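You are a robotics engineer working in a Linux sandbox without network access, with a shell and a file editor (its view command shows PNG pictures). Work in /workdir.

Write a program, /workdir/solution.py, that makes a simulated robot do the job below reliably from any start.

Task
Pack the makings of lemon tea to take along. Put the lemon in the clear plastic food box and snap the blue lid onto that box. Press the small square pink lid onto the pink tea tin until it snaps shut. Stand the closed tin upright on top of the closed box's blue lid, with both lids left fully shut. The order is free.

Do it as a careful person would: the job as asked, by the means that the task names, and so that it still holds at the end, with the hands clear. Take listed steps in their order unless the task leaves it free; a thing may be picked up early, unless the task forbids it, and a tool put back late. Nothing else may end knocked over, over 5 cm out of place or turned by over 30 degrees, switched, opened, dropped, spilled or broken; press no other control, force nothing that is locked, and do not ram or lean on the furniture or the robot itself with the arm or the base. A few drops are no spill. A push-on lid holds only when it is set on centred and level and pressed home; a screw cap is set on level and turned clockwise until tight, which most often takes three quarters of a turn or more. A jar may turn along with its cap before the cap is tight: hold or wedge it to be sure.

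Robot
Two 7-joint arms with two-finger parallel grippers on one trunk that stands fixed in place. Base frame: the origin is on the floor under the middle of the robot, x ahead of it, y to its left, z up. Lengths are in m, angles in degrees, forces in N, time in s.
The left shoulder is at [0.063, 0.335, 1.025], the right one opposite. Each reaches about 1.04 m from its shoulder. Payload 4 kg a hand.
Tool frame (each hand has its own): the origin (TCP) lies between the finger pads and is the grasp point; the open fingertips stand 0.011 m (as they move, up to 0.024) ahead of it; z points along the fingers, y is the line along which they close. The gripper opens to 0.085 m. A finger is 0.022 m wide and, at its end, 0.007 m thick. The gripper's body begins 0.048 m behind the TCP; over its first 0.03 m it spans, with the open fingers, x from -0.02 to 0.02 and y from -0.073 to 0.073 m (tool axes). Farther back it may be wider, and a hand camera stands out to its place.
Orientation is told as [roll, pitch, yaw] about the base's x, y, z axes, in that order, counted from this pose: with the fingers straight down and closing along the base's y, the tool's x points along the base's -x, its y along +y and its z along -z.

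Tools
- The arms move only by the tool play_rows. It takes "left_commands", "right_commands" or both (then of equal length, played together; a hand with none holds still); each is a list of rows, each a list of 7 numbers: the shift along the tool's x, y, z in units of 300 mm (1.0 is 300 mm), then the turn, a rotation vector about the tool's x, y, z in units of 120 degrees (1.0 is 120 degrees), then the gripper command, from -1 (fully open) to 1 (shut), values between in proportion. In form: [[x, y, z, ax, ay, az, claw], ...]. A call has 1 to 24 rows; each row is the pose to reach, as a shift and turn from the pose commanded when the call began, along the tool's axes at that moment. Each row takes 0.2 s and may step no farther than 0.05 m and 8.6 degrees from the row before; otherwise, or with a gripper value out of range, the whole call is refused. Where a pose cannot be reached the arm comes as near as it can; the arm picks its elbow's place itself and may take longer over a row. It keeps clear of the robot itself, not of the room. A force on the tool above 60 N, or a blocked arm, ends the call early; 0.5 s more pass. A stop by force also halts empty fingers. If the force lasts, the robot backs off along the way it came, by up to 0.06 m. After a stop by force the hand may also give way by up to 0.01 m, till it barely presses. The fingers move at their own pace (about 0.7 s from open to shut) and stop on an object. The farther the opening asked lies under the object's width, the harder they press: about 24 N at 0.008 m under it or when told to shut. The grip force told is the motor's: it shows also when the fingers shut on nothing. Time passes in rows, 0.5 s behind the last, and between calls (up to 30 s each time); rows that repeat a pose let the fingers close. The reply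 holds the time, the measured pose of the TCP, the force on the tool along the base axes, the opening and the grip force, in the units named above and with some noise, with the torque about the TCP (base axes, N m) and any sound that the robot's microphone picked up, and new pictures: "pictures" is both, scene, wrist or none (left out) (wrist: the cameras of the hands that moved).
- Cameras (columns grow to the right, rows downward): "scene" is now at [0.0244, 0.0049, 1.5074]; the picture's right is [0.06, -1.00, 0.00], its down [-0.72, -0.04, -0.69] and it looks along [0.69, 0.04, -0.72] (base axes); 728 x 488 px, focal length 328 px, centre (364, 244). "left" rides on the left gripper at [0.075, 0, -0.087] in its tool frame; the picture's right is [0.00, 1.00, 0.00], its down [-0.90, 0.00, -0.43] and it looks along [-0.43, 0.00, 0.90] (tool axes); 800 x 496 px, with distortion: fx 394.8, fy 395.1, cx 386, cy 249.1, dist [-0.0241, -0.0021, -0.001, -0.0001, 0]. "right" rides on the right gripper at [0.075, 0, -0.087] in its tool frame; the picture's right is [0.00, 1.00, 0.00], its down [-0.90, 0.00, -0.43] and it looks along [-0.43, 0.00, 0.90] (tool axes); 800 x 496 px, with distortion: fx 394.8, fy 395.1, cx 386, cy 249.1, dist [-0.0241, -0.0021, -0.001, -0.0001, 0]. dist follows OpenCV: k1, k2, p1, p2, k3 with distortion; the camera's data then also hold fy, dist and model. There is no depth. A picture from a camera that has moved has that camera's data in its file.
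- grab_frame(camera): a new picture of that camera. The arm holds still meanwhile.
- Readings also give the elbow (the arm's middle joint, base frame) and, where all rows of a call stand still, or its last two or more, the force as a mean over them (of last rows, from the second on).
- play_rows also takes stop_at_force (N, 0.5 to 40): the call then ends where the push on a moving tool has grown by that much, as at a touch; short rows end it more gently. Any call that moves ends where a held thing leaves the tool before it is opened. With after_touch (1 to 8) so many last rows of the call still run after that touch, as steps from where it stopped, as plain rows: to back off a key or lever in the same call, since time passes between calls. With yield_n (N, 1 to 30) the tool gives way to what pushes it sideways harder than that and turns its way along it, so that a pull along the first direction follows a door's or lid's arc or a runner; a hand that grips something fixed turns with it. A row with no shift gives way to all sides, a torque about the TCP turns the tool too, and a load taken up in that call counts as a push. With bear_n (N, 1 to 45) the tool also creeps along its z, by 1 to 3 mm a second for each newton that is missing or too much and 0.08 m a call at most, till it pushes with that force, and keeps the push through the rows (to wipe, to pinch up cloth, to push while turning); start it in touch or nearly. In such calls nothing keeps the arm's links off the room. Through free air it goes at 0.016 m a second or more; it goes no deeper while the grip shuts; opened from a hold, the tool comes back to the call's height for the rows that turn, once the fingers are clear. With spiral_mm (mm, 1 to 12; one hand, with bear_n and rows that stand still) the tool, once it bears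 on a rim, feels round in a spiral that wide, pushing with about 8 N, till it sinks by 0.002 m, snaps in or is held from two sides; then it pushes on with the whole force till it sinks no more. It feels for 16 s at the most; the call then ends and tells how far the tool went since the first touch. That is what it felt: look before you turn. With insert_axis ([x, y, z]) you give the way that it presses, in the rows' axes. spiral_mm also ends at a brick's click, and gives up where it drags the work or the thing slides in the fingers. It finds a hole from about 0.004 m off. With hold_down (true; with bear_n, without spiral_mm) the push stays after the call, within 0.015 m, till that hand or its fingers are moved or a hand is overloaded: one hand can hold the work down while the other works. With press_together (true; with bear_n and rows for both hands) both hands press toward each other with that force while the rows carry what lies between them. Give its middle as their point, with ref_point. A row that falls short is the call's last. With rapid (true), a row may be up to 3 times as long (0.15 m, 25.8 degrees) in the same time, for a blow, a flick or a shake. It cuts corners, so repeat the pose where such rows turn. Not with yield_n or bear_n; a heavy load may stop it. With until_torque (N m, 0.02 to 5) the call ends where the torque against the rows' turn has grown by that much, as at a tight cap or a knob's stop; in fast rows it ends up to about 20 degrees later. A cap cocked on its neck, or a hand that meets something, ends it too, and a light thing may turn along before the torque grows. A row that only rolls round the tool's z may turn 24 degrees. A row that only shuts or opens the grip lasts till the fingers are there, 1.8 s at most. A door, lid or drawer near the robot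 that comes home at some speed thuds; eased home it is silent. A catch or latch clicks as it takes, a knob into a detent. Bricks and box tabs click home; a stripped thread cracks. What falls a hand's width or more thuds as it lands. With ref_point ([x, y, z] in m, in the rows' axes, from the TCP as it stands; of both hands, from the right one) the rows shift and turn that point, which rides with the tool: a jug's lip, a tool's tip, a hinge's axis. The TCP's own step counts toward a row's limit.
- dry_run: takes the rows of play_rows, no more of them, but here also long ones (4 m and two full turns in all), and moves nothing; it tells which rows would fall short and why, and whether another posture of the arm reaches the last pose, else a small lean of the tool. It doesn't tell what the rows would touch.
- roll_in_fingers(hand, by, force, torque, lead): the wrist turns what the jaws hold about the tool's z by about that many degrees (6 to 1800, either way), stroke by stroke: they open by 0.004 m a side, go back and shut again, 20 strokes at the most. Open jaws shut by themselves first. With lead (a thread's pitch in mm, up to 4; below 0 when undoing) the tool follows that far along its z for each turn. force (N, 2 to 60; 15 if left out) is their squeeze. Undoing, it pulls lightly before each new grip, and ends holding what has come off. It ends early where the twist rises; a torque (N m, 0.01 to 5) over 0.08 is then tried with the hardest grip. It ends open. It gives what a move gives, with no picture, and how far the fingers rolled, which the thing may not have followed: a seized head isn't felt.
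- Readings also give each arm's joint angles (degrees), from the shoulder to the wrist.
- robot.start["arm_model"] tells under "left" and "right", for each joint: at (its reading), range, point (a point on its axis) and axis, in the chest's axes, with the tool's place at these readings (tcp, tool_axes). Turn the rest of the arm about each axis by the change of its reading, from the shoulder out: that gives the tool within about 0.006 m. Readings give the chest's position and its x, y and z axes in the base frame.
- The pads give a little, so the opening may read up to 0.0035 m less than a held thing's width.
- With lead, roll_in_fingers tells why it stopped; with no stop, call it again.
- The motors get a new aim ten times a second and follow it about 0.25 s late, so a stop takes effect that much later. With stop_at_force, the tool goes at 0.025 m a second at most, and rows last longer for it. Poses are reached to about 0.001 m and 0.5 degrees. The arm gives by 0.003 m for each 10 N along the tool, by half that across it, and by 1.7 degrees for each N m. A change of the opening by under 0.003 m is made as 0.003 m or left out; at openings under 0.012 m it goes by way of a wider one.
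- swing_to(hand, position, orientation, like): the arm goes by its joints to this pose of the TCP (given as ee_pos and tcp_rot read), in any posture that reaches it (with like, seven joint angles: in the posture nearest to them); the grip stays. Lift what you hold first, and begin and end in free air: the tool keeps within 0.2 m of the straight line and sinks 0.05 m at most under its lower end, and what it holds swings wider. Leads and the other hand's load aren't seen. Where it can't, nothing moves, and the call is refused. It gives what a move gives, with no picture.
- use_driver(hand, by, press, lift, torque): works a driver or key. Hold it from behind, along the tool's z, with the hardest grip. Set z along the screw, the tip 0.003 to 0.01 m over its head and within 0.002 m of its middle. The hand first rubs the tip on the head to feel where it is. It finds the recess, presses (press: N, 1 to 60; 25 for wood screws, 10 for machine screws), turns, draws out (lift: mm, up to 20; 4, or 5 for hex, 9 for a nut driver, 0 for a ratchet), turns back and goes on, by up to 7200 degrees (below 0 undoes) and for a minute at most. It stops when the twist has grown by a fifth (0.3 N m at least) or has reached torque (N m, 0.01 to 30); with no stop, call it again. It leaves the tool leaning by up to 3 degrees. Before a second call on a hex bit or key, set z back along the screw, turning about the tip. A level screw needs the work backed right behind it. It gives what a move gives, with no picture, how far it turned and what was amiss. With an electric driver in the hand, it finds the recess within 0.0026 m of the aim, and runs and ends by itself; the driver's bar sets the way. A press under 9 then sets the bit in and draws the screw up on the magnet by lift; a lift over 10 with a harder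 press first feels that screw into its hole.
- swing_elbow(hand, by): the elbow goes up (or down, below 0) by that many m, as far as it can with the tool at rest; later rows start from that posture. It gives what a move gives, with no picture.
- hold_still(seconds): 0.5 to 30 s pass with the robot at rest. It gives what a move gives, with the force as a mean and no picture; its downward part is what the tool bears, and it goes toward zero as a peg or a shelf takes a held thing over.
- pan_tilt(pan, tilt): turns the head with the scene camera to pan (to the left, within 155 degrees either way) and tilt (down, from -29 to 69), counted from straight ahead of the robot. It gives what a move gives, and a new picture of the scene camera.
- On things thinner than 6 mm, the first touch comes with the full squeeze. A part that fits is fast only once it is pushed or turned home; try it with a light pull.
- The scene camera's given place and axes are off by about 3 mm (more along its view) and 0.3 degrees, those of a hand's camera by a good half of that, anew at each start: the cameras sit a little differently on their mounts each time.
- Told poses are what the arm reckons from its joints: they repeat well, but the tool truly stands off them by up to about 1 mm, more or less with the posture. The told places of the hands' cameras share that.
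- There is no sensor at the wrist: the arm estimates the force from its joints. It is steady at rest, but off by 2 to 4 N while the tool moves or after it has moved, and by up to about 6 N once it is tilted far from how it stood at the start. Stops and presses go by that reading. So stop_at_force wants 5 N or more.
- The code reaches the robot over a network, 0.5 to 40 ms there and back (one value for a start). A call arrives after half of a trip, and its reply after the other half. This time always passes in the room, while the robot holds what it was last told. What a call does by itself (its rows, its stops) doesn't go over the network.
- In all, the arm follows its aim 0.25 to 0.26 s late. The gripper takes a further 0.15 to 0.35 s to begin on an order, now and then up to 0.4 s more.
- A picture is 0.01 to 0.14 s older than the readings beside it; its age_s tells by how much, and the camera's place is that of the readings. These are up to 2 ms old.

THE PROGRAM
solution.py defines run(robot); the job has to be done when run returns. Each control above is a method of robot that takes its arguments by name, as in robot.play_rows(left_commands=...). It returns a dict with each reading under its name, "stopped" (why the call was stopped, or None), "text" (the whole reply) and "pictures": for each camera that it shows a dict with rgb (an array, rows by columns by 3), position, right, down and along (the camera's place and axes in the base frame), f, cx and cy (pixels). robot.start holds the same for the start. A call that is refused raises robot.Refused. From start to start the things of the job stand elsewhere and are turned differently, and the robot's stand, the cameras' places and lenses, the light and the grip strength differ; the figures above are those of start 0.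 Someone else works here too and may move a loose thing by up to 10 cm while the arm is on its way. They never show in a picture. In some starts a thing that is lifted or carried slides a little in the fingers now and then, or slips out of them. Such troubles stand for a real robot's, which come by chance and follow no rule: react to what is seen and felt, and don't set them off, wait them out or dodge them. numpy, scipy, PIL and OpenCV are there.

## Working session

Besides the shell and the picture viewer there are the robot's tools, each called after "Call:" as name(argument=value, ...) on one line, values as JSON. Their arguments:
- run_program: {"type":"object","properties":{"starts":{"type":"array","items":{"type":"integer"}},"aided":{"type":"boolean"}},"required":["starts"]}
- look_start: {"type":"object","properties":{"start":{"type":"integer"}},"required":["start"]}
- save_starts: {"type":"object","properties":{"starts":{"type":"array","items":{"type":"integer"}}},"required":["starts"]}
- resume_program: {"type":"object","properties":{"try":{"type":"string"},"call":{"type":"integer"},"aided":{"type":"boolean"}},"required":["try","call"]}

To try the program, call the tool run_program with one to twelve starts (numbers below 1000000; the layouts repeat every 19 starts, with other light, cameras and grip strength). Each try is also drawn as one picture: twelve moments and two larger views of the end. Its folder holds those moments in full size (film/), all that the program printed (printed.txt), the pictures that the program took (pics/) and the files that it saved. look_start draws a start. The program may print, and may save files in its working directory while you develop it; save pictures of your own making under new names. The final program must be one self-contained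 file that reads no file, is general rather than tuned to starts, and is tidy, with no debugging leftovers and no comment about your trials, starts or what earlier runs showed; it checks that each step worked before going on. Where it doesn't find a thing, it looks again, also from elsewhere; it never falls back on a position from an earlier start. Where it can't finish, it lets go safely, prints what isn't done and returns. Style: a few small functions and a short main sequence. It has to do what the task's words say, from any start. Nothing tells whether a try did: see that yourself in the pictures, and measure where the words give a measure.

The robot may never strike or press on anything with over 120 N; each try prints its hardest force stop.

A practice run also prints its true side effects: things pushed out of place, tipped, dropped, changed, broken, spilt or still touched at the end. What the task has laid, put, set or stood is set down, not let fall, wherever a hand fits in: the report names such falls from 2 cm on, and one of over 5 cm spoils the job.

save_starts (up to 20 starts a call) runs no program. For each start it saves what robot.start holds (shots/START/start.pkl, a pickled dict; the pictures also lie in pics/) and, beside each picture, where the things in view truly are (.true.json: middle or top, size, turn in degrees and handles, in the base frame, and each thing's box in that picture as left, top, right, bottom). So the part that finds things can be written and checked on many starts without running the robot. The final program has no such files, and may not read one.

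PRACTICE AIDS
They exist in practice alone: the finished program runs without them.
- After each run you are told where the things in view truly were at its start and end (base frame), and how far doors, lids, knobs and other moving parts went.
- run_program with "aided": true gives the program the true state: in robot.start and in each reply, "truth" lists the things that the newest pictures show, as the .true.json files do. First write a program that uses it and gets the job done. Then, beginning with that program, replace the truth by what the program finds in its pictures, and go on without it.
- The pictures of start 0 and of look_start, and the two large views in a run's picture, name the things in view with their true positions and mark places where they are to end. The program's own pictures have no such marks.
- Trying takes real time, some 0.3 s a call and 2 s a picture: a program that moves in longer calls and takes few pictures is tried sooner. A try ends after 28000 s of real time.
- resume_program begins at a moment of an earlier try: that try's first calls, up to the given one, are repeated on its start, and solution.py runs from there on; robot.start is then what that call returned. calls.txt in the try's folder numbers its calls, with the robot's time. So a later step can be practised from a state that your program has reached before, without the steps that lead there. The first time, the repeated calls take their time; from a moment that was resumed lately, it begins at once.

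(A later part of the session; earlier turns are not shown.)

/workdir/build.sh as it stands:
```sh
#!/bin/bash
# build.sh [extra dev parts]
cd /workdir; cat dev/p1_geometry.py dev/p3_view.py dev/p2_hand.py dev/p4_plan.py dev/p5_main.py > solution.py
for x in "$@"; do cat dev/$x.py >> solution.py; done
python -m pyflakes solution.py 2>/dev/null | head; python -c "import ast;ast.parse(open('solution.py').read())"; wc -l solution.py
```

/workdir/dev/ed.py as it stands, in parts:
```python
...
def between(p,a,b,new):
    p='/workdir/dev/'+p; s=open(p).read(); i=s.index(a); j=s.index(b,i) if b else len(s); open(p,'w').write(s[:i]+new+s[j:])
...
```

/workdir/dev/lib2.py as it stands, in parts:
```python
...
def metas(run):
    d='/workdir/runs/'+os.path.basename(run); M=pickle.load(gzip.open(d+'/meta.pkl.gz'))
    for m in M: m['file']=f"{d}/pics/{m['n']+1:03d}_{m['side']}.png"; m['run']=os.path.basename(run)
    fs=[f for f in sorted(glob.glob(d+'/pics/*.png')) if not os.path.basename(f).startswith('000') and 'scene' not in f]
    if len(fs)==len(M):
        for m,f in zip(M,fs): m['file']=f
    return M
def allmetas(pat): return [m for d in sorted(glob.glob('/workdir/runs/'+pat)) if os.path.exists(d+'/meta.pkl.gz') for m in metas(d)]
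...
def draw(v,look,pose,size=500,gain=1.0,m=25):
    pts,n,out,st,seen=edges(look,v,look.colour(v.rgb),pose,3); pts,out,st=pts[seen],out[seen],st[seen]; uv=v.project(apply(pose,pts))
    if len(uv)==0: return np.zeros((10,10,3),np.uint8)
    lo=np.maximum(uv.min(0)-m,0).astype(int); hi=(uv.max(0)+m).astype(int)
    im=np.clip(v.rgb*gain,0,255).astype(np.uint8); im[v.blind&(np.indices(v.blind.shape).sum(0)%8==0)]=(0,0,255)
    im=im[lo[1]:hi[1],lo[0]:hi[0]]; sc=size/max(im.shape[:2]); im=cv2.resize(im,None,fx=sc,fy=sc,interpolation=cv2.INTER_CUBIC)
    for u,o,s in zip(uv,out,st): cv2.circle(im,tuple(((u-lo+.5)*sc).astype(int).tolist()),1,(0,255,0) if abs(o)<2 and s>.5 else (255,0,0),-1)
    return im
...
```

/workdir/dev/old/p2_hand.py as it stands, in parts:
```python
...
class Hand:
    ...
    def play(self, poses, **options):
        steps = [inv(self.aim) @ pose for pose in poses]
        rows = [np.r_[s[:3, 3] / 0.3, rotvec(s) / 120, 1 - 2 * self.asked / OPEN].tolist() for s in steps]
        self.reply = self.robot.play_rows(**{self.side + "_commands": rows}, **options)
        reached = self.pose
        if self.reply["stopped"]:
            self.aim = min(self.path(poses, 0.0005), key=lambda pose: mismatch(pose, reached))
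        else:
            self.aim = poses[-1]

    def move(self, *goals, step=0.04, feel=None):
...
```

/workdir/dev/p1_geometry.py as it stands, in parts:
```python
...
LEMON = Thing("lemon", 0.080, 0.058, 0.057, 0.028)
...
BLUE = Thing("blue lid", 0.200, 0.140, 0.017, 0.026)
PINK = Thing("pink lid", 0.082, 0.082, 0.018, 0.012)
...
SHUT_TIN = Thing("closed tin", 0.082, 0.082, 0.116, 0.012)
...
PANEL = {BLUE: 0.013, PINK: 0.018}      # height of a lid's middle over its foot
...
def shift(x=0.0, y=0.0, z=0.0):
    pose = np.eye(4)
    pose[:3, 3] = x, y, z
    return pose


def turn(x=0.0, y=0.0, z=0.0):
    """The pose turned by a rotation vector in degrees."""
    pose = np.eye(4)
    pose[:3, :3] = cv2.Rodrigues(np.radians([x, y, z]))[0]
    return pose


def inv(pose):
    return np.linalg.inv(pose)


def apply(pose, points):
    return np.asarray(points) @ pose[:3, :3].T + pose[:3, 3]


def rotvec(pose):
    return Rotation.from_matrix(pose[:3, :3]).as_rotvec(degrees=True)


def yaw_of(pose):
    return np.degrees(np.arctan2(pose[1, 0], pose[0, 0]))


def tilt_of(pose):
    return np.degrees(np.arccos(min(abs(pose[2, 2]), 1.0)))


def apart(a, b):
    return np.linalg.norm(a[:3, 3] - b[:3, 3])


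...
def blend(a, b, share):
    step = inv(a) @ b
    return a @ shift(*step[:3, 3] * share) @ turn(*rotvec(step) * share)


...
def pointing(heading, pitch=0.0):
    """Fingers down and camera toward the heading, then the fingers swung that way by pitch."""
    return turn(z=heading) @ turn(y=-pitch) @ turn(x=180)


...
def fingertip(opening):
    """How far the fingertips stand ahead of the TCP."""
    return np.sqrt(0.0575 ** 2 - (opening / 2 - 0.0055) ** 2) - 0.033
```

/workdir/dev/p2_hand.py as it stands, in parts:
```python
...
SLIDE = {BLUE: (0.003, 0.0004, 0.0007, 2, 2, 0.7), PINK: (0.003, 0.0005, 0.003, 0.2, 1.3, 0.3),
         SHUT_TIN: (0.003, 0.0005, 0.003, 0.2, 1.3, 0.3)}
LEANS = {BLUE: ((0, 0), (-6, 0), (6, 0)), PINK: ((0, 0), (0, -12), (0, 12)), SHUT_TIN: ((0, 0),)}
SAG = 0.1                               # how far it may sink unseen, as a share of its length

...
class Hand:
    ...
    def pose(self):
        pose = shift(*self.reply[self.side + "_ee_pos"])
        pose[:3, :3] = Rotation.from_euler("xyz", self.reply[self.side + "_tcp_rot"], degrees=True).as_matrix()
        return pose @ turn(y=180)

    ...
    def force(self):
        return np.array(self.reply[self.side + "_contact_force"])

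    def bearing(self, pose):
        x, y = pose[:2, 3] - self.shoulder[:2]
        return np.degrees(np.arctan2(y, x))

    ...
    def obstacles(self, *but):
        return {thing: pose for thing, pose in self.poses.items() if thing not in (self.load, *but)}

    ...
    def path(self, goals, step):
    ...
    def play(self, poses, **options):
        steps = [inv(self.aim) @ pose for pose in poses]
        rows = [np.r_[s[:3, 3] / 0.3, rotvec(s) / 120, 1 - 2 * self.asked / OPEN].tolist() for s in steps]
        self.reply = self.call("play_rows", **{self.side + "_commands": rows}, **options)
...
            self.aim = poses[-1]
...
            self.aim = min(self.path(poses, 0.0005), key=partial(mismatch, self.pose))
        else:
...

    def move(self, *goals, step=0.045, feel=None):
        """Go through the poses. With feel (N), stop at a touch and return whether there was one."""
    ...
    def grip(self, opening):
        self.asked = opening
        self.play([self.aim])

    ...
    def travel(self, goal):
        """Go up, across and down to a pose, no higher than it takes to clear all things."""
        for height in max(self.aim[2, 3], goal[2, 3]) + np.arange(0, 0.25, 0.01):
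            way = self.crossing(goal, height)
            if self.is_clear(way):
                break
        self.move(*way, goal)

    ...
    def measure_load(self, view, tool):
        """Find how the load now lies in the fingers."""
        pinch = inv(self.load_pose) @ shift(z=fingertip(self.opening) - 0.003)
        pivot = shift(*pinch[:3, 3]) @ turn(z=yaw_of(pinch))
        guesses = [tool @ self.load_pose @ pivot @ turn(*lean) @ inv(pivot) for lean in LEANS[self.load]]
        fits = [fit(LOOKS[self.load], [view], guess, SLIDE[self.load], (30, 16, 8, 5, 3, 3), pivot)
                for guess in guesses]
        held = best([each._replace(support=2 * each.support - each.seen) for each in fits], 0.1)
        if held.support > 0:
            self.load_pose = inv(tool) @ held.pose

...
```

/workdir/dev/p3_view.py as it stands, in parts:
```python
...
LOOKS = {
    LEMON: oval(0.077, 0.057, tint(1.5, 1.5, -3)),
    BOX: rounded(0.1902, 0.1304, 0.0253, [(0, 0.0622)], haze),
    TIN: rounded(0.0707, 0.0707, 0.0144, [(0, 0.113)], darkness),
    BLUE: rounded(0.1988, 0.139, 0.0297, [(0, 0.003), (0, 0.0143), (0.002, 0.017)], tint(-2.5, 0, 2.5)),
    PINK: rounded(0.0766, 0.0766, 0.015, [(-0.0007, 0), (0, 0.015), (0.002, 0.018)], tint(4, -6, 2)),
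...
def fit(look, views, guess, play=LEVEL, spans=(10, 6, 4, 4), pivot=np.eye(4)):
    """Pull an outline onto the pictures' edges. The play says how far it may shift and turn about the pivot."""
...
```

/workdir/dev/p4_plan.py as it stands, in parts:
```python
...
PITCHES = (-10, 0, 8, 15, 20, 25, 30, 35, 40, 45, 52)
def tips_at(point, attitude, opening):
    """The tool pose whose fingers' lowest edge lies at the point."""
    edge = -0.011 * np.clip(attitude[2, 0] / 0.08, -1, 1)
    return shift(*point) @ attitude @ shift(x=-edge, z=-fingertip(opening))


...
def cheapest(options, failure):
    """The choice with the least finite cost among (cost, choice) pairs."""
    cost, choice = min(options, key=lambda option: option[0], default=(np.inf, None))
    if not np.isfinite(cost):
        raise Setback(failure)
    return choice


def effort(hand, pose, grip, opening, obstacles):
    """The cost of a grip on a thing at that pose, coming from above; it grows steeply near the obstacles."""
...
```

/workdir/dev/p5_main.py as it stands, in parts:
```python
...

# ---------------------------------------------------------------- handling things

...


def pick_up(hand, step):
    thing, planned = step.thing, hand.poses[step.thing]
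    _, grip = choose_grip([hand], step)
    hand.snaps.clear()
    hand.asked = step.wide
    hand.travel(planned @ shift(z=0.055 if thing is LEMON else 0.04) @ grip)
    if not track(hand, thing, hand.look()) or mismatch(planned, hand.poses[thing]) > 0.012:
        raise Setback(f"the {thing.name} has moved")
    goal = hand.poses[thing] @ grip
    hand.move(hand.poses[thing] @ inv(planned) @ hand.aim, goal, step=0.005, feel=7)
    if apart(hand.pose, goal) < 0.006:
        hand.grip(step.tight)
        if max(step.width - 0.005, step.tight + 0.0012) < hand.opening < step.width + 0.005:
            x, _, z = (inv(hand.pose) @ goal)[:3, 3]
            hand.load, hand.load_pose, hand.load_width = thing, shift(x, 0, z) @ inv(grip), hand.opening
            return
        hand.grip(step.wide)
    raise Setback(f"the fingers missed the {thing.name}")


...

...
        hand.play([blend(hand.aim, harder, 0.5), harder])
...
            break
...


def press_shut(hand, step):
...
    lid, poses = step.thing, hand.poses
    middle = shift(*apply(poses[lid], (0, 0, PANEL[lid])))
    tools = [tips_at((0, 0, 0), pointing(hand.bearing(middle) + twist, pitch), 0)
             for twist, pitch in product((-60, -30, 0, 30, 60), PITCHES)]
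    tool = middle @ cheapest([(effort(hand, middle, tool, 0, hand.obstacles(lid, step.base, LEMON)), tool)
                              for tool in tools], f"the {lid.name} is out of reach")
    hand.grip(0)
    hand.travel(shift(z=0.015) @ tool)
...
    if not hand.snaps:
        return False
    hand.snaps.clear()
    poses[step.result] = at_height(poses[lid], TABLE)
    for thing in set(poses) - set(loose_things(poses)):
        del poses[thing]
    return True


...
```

```bash
cd /workdir && grep -c "def bear_down" dev/p5_main.py; cat > /tmp/e.py <<'EOF'
from dev.ed import *
between(M,'def press_shut','    hand.snaps.clear()\n    poses[step.result]','''def bear_down(hand):
    """From a touch, push straight down, harder and harder, and hold a little past a snap or at the full force."""
    touch, idle = hand.aim, hand.force
    for _ in range(6):
        harder = shift(*0.0006 * (hand.force - idle)[:2], -0.004) @ hand.aim
        hand.play([blend(hand.aim, harder, 0.5), harder])
        if hand.snaps:
            break
    # The arm yields like a spring and counts as blocked if a call ends much deeper, so this call comes back too.
    peak = 1.3 if hand.snaps else FULL_PRESS / max((hand.force - idle)[2], FULL_PRESS / 3)
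    shares = np.r_[np.linspace(1, peak, 6), [peak] * 6, np.linspace(peak, 0, 5)]
    hand.play([blend(touch, hand.aim, share) for share in shares])


def press_shut(hand, step):
    """Press on the middle of the seated lid with shut fingers; tells whether it snapped."""
    lid, poses = step.thing, hand.poses
    middle = shift(*apply(poses[lid], (0, 0, PANEL[lid])))
    tools = [tips_at((0, 0, 0), pointing(hand.bearing(middle) + twist, pitch), 0)
             for twist, pitch in product((-60, -30, 0, 30, 60), PITCHES)]
    tool = middle @ cheapest([(effort(hand, middle, tool, 0, hand.obstacles(lid, step.base, LEMON)), tool)
                              for tool in tools], f"the {lid.name} is out of reach")
    hand.grip(0)
    hand.travel(shift(z=0.015) @ tool)
    if hand.move(shift(z=-0.008) @ tool, step=0.002, feel=6) and apart(hand.pose, tool) < 0.0035:
        bear_down(hand)
    hand.move(shift(z=0.03) @ tool, step=0.01)
    if not hand.snaps:
        return False
''')
sub(M,'''# ---------------------------------------------------------------- handling things

''','''# ---------------------------------------------------------------- handling things

FULL_PRESS = 48                         # N


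''')
sub(H,'''        if self.reply["stopped"]:
            self.aim = min(self.path(poses, 0.0005), key=partial(mismatch, self.pose))
        else:
            self.aim = poses[-1]
''','''        if not self.reply["stopped"]:
            self.aim = poses[-1]
        elif "stop_at_force" in options:
            self.aim = min(self.path(poses, 0.0005), key=partial(mismatch, self.pose))
        else:
            self.aim = self.pose
''')
EOF
PYTHONPATH=. python /tmp/e.py && ./build.sh spy && ls runs/015_start110/pics | head -30
```

```text
0
977 solution.py
000_left.json
000_left.png
000_right.json
000_right.png
000_scene.json
000_scene.png
005_right.json
005_right.png
008_left.json
008_left.png
012_left.json
012_left.png
015_left.json
015_left.png
017_left.json
017_left.png
022_left.json
022_left.png
026_left.json
026_left.png
030_left.json
030_left.png
039_left.json
039_left.png
041_right.json
041_right.png
046_left.json
046_left.png
049_left.json
049_left.png
```

```bash
cd /workdir && python - <<'EOF'
import cv2,numpy as np
fs=['022','026','030','039']
ims=[cv2.imread(f'runs/015_start110/pics/{f}_left.png') for f in fs]
cv2.imwrite('pics/a.png',np.vstack([np.hstack(ims[:2]),np.hstack(ims[2:])]))
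EOF
```

```text
(no output)
```

View /workdir/pics/a.png

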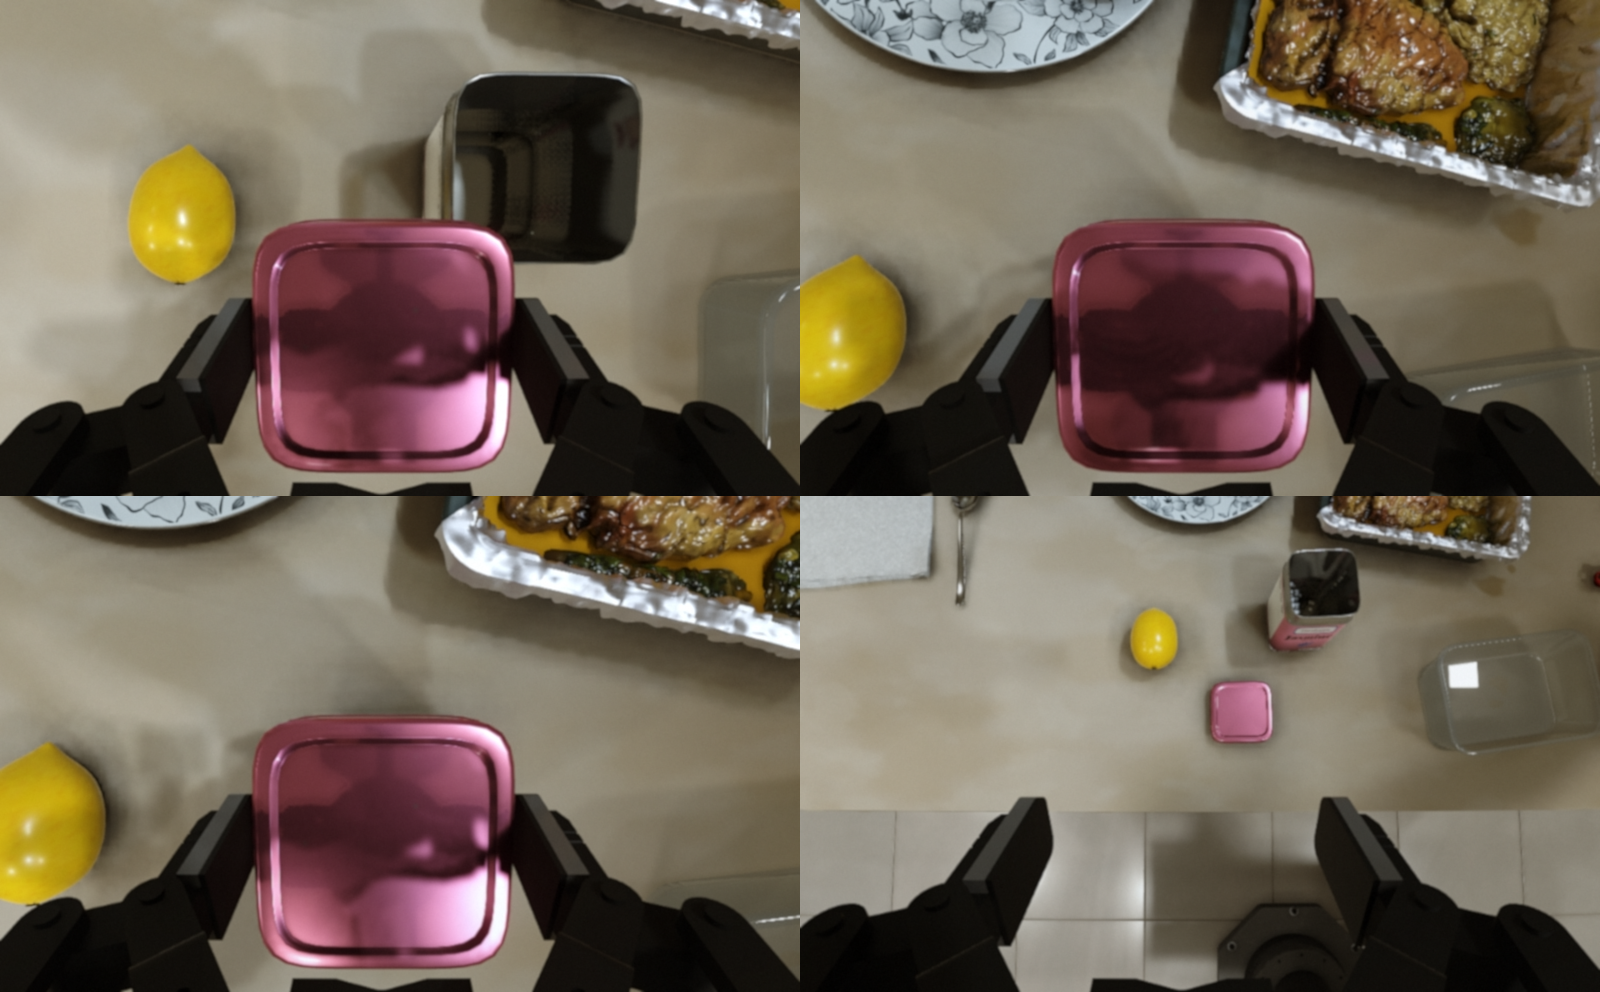

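```bash
cd /workdir && cat > /tmp/t.py <<'EOF'
import sys; sys.path.insert(0,'/workdir')
from dev.lib2 import *
def trial(m,tag,tiles=None):
    v=V(m,False); tool=m['tool2']; lp=m['load_pose']
    pinch = inv(lp) @ shift(z=fingertip(m['opening']) - 0.003); pivot = shift(*pinch[:3, 3]) @ turn(z=yaw_of(pinch))
    out=[]
    for lean in LEANS[PINK]:
        f=fit(LOOKS[PINK],[v],tool@lp@pivot@turn(*lean)@inv(pivot),SLIDE[PINK],(30,16,8,5,3,3),pivot)
        out.append((round(2*f.support-f.seen,2),round(f.seen,2),round(rotvec(inv(tool@lp@pivot)@f.pose@pivot)[1],1),np.round((f.pose-tool@lp)[:3,3]*1000,1).tolist()))
        if tiles is not None: tiles.append(draw(v,LOOKS[PINK],f.pose,400))
    return out
ms=[m for m in metas('016_start110') if m['load']=='pink lid']; T=[]
for m,f in zip(ms,('022','026','030')):
    m=dict(m,file=f'/workdir/runs/015_start110/pics/{f}_left.png'); print(f,trial(m,f,T if f=='030' else None))
for m in allmetas('01[1234]*'):
    if m['load']=='pink lid':
        o=trial(m,'')
        if max(o[1][0],o[2][0])>o[0][0]+0.03 or o[0][0]<0.35: print(m['file'][14:],m['truth']['pink lid'][2],round(tilt_of(m['tool']@m['load_pose'])),o); trial(m,'',T) if len(T)<12 else 0
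cv2.imwrite('pics/a.png',np.vstack([np.hstack([cv2.resize(t,(400,400)) for t in T[i:i+3]]) for i in range(0,len(T),3)])[...,::-1])
EOF
python /tmp/t.py | sed 's/np.float64//g'
```

```text
022 [((0.73), (0.79), (0.1), [-0.9, -0.2, -0.6]), ((0.55), (0.78), (-11.0), [-0.2, -0.2, 3.6]), ((0.41), (0.88), (11.6), [-2.3, -0.2, -4.5])]
026 [((0.57), (0.8), (0.2), [-0.1, -0.0, -0.4]), ((0.58), (0.78), (-12.0), [-0.5, 0.3, 3.4]), ((0.06), (0.89), (11.6), [-1.3, -0.7, -4.9])]
030 [((0.47), (0.79), (0.2), [-0.3, 0.0, -0.4]), ((0.6), (0.78), (-12.0), [-0.2, 0.1, 3.6]), ((0.01), (0.88), (11.6), [-2.0, -0.1, -4.6])]Traceback (most recent call last):
  File "/tmp/t.py", line 17, in <module>
    o=trial(m,'')
  File "/tmp/t.py", line 4, in trial
    v=V(m,False); tool=m['tool2']; lp=m['load_pose']
                       ~^^^^^^^^^
KeyError: 'tool2'
```

View /workdir/pics/a.png

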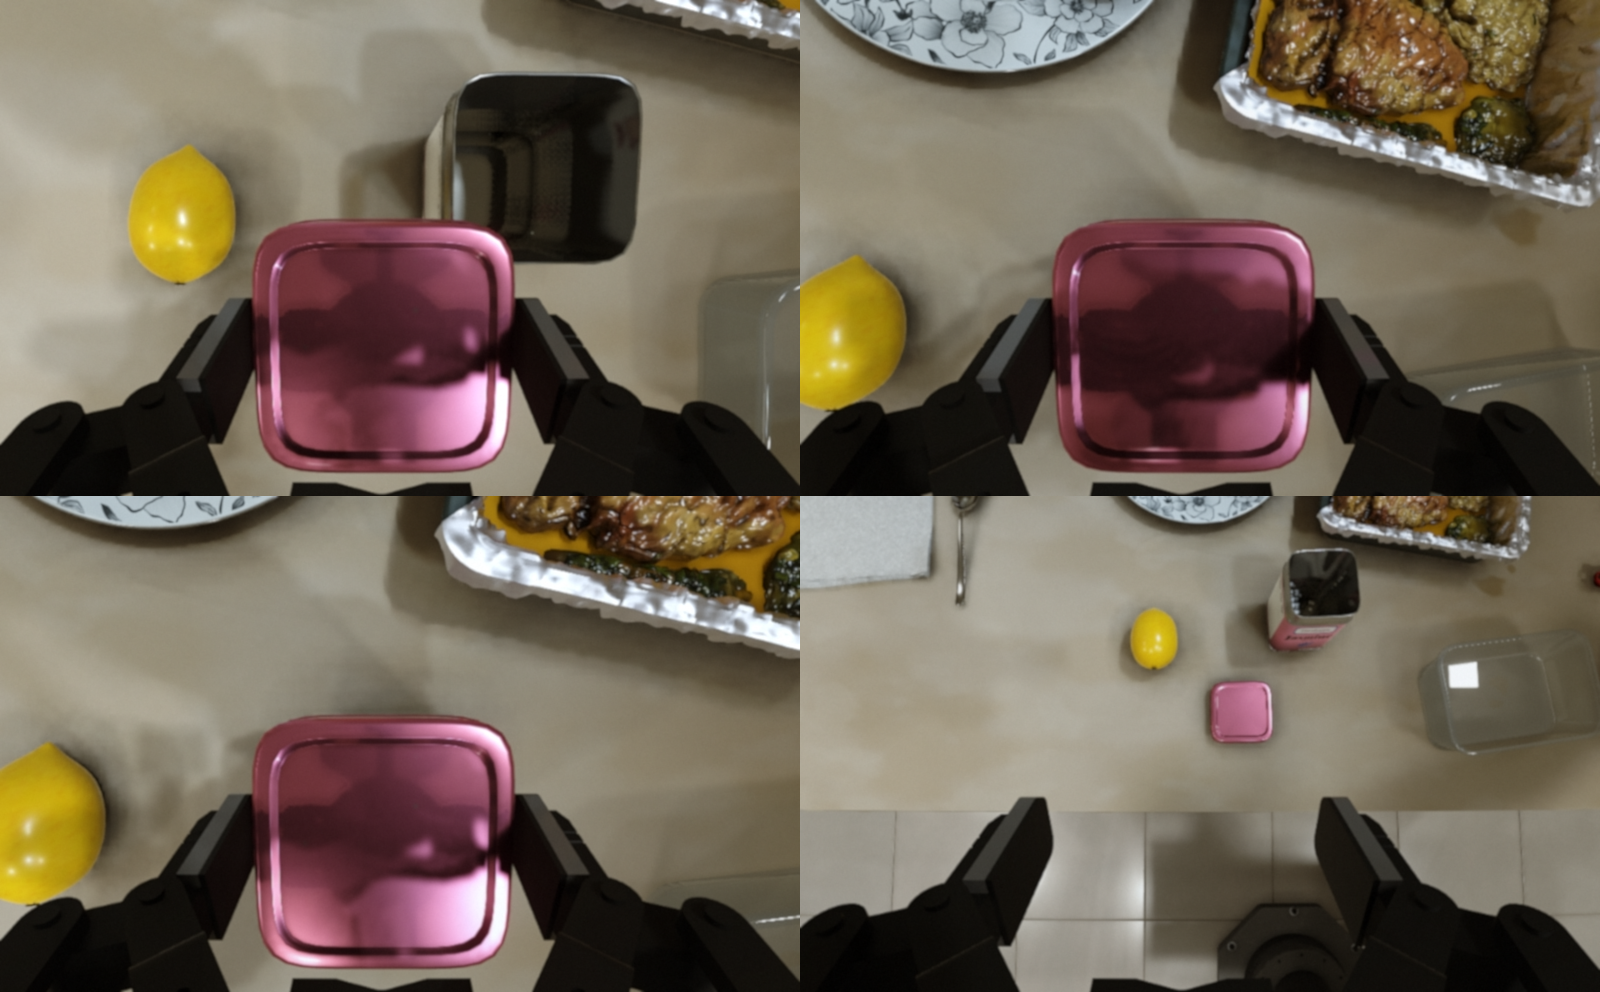

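```bash
cd /workdir && sed -i "s/tool=m\['tool2'\]/tool=truetool(m)/" /tmp/t.py && python /tmp/t.py | sed 's/np.float64//g' | cut -c1-250
```

```text
022 [((0.73), (0.79), (0.1), [-0.9, -0.2, -0.6]), ((0.55), (0.78), (-11.0), [-0.2, -0.2, 3.6]), ((0.41), (0.88), (11.6), [-2.3, -0.2, -4.5])]
026 [((0.57), (0.8), (0.2), [-0.1, -0.0, -0.4]), ((0.58), (0.78), (-12.0), [-0.5, 0.3, 3.4]), ((0.06), (0.89), (11.6), [-1.3, -0.7, -4.9])]
030 [((0.47), (0.79), (0.2), [-0.3, 0.0, -0.4]), ((0.6), (0.78), (-12.0), [-0.2, 0.1, 3.6]), ((0.01), (0.88), (11.6), [-2.0, -0.1, -4.6])]
012_start33/pics/025_left.png 9 10 [((0.32), (0.77), (0.2), [-0.2, 0.1, -0.2]), ((0.11), (0.71), (-11.5), [-1.1, 0.5, 5.0]), ((0.02), (0.81), (11.7), [-0.4, -0.5, -4.3])]
012_start37/pics/029_left.png 0 0 [((0.23), (0.81), (-0.3), [-1.7, 1.7, -2.5]), ((0.57), (0.77), (-11.4), [-0.3, 0.3, 3.7]), ((0.25), (0.91), (11.2), [-2.4, 2.6, -6.1])]
013_start39/pics/025_left.png 10 10 [((0.54), (0.79), (0.2), [0.1, -0.1, 0.1]), ((0.59), (0.75), (-11.5), [-1.3, 0.3, 3.9]), ((0.22), (0.81), (11.7), [-0.3, 0.7, -3.9])]
014_start57/pics/030_left.png 12 1 [((-0.17), (0.8), (0.4), [-0.8, 1.2, 3.1]), ((-0.23), (0.78), (-11.0), [0.6, 0.2, 5.8]), ((-0.33), (0.84), (12.2), [-1.8, 1.6, 2.7])]
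014_start58/pics/026_left.png 10 10 [((0.54), (0.78), (0.2), [0.1, -0.1, -0.0]), ((0.59), (0.75), (-11.1), [-1.3, 0.3, 3.8]), ((0.23), (0.81), (11.6), [-0.3, 0.7, -4.0])]
```

```bash
cd /workdir && cat > /tmp/e.py <<'EOF'
from dev.ed import *
sub(H,'''        """Find how the load now lies in the fingers."""''','''        """Find how the load now lies in the fingers; the blue lid, held by its edge, may sag."""''')
sub(H,'''        guesses = [tool @ self.load_pose @ pivot @ turn(*lean) @ inv(pivot) for lean in LEANS[self.load]]
''','''        guesses = [tool @ self.load_pose @ pivot @ turn(x=sag) @ inv(pivot)
                   for sag in ((0, -6, 6) if self.load is BLUE else (0,))]
''')
sub(H,'''LEANS = {BLUE: ((0, 0), (-6, 0), (6, 0)), PINK: ((0, 0), (0, -12), (0, 12)), SHUT_TIN: ((0, 0),)}
''','')
EOF
PYTHONPATH=. python /tmp/e.py && ./build.sh spy
```

```text
977 solution.py
```

Call:
run_program(starts=[105,112,113,114,115,116,117,118,124,135,143,154], aided=true)

```text
start 105: the program ran to its end; ended at 231 s after 114 calls; force stops 0; side effects: none; picture: runs/020_start105/film.png
truly, at the start (base frame, m): lemon middle [0.79, 0.406, 0.788], turned -164.0 degrees; food box top [0.821, -0.04, 0.764], turned -87.0 degrees; food box middle [0.821, -0.04, 0.791], turned -87.0 degrees; tea tin middle [0.784, 0.131, 0.816], turned 13.0 degrees; lid middle [0.77, -0.3, 0.768], turned -90.0 degrees
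truly, at the end (base frame, m): food box middle [0.822, -0.038, 0.791], turned -86.0 degrees; tea tin middle [0.821, -0.037, 0.882], turned -27.0 degrees; lid middle [0.822, -0.038, 0.821], turned -87.0 degrees
Done: the tin is shut
Done: the lemon is in the box
Done: the box is shut
Done: the tin stands on the box

start 112: the program ran to its end; ended at 225 s after 112 calls; force stops 0; side effects: none; picture: runs/020_start112/film.png
truly, at the start (base frame, m): lemon middle [0.791, 0.45, 0.788], turned 134.0 degrees; food box top [0.657, -0.023, 0.764], turned -178.0 degrees; food box middle [0.657, -0.023, 0.791], turned -178.0 degrees; tea tin middle [0.653, 0.111, 0.816], turned 85.0 degrees; lid middle [0.72, -0.3, 0.768], turned -90.0 degrees
truly, at the end (base frame, m): food box middle [0.658, -0.02, 0.791], turned -178.0 degrees; tea tin middle [0.658, -0.019, 0.882], turned 61.0 degrees; lid middle [0.658, -0.02, 0.821], turned 2.0 degrees
Done: the tin is shut
Done: the lemon is in the box
Done: the box is shut
Done: the tin stands on the box

start 113: the program ran to its end; ended at 232 s after 114 calls; force stops 0; side effects: none; picture: runs/020_start113/film.png
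truly, at the start (base frame, m): lemon middle [0.66, 0.448, 0.788], turned -97.0 degrees; food box top [0.658, 0.021, 0.764], turned 4.0 degrees; food box middle [0.658, 0.021, 0.791], turned 4.0 degrees; tea tin middle [0.774, 0.194, 0.816], turned -136.0 degrees; lid middle [0.72, -0.3, 0.768], turned -90.0 degrees
truly, at the end (base frame, m): food box middle [0.658, 0.024, 0.791], turned 4.0 degrees; tea tin middle [0.658, 0.024, 0.882], turned -116.0 degrees; lid middle [0.658, 0.024, 0.821], turned 5.0 degrees
Done: the tin is shut
Done: the lemon is in the box
Done: the box is shut
Done: the tin stands on the box

start 114: the program ran to its end; ended at 218 s after 111 calls; force stops 0; side effects: none; picture: runs/020_start114/film.png
truly, at the start (base frame, m): lemon middle [0.775, 0.527, 0.788], turned 41.0 degrees; food box top [0.739, 0.035, 0.764], turned 136.0 degrees; food box middle [0.739, 0.035, 0.791], turned 136.0 degrees; tea tin middle [0.665, 0.242, 0.816], turned 57.0 degrees; lid middle [0.77, -0.25, 0.768], turned -90.0 degrees
truly, at the end (base frame, m): food box middle [0.741, 0.034, 0.791], turned 136.0 degrees; tea tin middle [0.74, 0.034, 0.882], turned 62.0 degrees; lid middle [0.741, 0.034, 0.821], turned -43.0 degrees
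Done: the tin is shut
Done: the lemon is in the box
Done: the box is shut
Done: the tin stands on the box

start 115: the program ran to its end; ended at 229 s after 113 calls; force stops 0; side effects: none; picture: runs/020_start115/film.png
truly, at the start (base frame, m): lemon middle [0.825, 0.49, 0.788], turned -120.0 degrees; food box top [0.659, 0.016, 0.764], turned 30.0 degrees; food box middle [0.659, 0.016, 0.791], turned 30.0 degrees; tea tin middle [0.731, 0.216, 0.816], turned 148.0 degrees; lid middle [0.72, -0.25, 0.768], turned -90.0 degrees
truly, at the end (base frame, m): food box middle [0.661, 0.015, 0.791], turned 30.0 degrees; tea tin middle [0.661, 0.014, 0.882], turned 150.0 degrees; lid middle [0.661, 0.015, 0.821], turned -150.0 degrees
Done: the tin is shut
Done: the lemon is in the box
Done: the box is shut
Done: the tin stands on the box

start 116: the program ran to its end; ended at 224 s after 114 calls; force stops 0; side effects: none; picture: runs/020_start116/film.png
truly, at the start (base frame, m): lemon middle [0.838, 0.41, 0.788], turned -2.0 degrees; food box top [0.707, -0.117, 0.764], turned 143.0 degrees; food box middle [0.707, -0.117, 0.791], turned 143.0 degrees; tea tin middle [0.86, 0.114, 0.816], turned 53.0 degrees; lid middle [0.77, -0.35, 0.768], turned -90.0 degrees
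truly, at the end (base frame, m): lemon middle [0.694, -0.119, 0.792], turned -78.0 degrees; food box middle [0.707, -0.116, 0.791], turned 143.0 degrees; tea tin middle [0.705, -0.116, 0.882], turned 52.0 degrees; lid middle [0.707, -0.116, 0.821], turned -37.0 degrees
Done: the tin is shut
Done: the lemon is in the box
Done: the box is shut
Done: the tin stands on the box

start 117: the program ran to its end; ended at 229 s after 111 calls; force stops 0; side effects: none; picture: runs/020_start117/film.png
truly, at the start (base frame, m): lemon middle [0.828, 0.506, 0.788], turned 97.0 degrees; food box top [0.703, -0.026, 0.764], turned -118.0 degrees; food box middle [0.703, -0.026, 0.791], turned -118.0 degrees; tea tin middle [0.72, 0.189, 0.816], turned -100.0 degrees; lid middle [0.72, -0.3, 0.768], turned -90.0 degrees; lid middle [0.7, 0.3, 0.769], turned -90.0 degrees
truly, at the end (base frame, m): food box middle [0.705, -0.027, 0.791], turned -118.0 degrees; tea tin middle [0.706, -0.027, 0.882], turned -118.0 degrees; lid middle [0.705, -0.027, 0.821], turned -118.0 degrees
Done: the tin is shut
Done: the lemon is in the box
Done: the box is shut
Done: the tin stands on the box

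start 118: the program ran to its end; ended at 225 s after 113 calls; force stops 0; side effects: none; picture: runs/020_start118/film.png
truly, at the start (base frame, m): lemon middle [0.86, 0.276, 0.788], turned -147.0 degrees; food box top [0.729, -0.084, 0.764], turned 17.0 degrees; food box middle [0.729, -0.084, 0.791], turned 17.0 degrees; tea tin middle [0.677, 0.104, 0.816], turned -100.0 degrees; lid middle [0.77, -0.3, 0.768], turned -90.0 degrees; lid middle [0.75, 0.3, 0.769], turned -90.0 degrees
truly, at the end (base frame, m): food box middle [0.73, -0.082, 0.791], turned 17.0 degrees; tea tin middle [0.729, -0.082, 0.882], turned -117.0 degrees; lid middle [0.73, -0.082, 0.821], turned -162.0 degrees
Done: the tin is shut
Done: the lemon is in the box
Done: the box is shut
Done: the tin stands on the box

start 124: the program ran to its end; ended at 228 s after 112 calls; force stops 0; side effects: none; picture: runs/020_start124/film.png
truly, at the start (base frame, m): lemon middle [0.79, 0.406, 0.788], turned -164.0 degrees; food box top [0.821, -0.04, 0.764], turned -87.0 degrees; food box middle [0.821, -0.04, 0.791], turned -87.0 degrees; tea tin middle [0.784, 0.131, 0.816], turned 13.0 degrees; lid middle [0.77, -0.3, 0.768], turned -90.0 degrees
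truly, at the end (base frame, m): food box middle [0.821, -0.038, 0.791], turned -86.0 degrees; tea tin middle [0.818, -0.037, 0.882], turned -26.0 degrees; lid middle [0.821, -0.038, 0.821], turned -86.0 degrees
Done: the tin is shut
Done: the lemon is in the box
Done: the box is shut
Done: the tin stands on the box

start 135: the program ran to its end; ended at 227 s after 112 calls; force stops 0; side effects: none; picture: runs/020_start135/film.png
truly, at the start (base frame, m): lemon middle [0.838, 0.41, 0.788], turned -2.0 degrees; food box top [0.707, -0.117, 0.764], turned 143.0 degrees; food box middle [0.707, -0.117, 0.791], turned 143.0 degrees; tea tin middle [0.86, 0.114, 0.816], turned 53.0 degrees; lid middle [0.77, -0.35, 0.768], turned -90.0 degrees
truly, at the end (base frame, m): lemon middle [0.693, -0.121, 0.792], turned -80.0 degrees; food box middle [0.707, -0.117, 0.791], turned 142.0 degrees; tea tin middle [0.706, -0.118, 0.882], turned 52.0 degrees; lid middle [0.707, -0.117, 0.821], turned -38.0 degrees
Done: the tin is shut
Done: the lemon is in the box
Done: the box is shut
Done: the tin stands on the box

start 143: the program ran to its end; ended at 229 s after 113 calls; force stops 0; side effects: none; picture: runs/020_start143/film.png
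truly, at the start (base frame, m): lemon middle [0.79, 0.406, 0.788], turned -164.0 degrees; food box top [0.821, -0.04, 0.764], turned -87.0 degrees; food box middle [0.821, -0.04, 0.791], turned -87.0 degrees; tea tin middle [0.784, 0.131, 0.816], turned 13.0 degrees; lid middle [0.77, -0.3, 0.768], turned -90.0 degrees
truly, at the end (base frame, m): food box middle [0.823, -0.037, 0.791], turned -87.0 degrees; tea tin middle [0.825, -0.033, 0.882], turned -26.0 degrees; lid middle [0.823, -0.037, 0.821], turned -87.0 degrees
Done: the tin is shut
Done: the lemon is in the box
Done: the box is shut
Done: the tin stands on the box

start 154: the program ran to its end; ended at 262 s after 124 calls; force stops 0; side effects: none; picture: runs/020_start154/film.png
truly, at the start (base frame, m): lemon middle [0.838, 0.41, 0.788], turned -2.0 degrees; food box top [0.707, -0.117, 0.764], turned 143.0 degrees; food box middle [0.707, -0.117, 0.791], turned 143.0 degrees; tea tin middle [0.86, 0.114, 0.816], turned 53.0 degrees; lid middle [0.77, -0.35, 0.768], turned -90.0 degrees
truly, at the end (base frame, m): lemon middle [0.693, -0.117, 0.792], turned -79.0 degrees; food box middle [0.705, -0.113, 0.791], turned 143.0 degrees; tea tin middle [0.704, -0.113, 0.882], turned 53.0 degrees; lid middle [0.705, -0.113, 0.821], turned -37.0 degrees
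Setback: the pink lid is not home
Done: the tin is shut
Done: the lemon is in the box
Done: the box is shut
Done: the tin stands on the box
```

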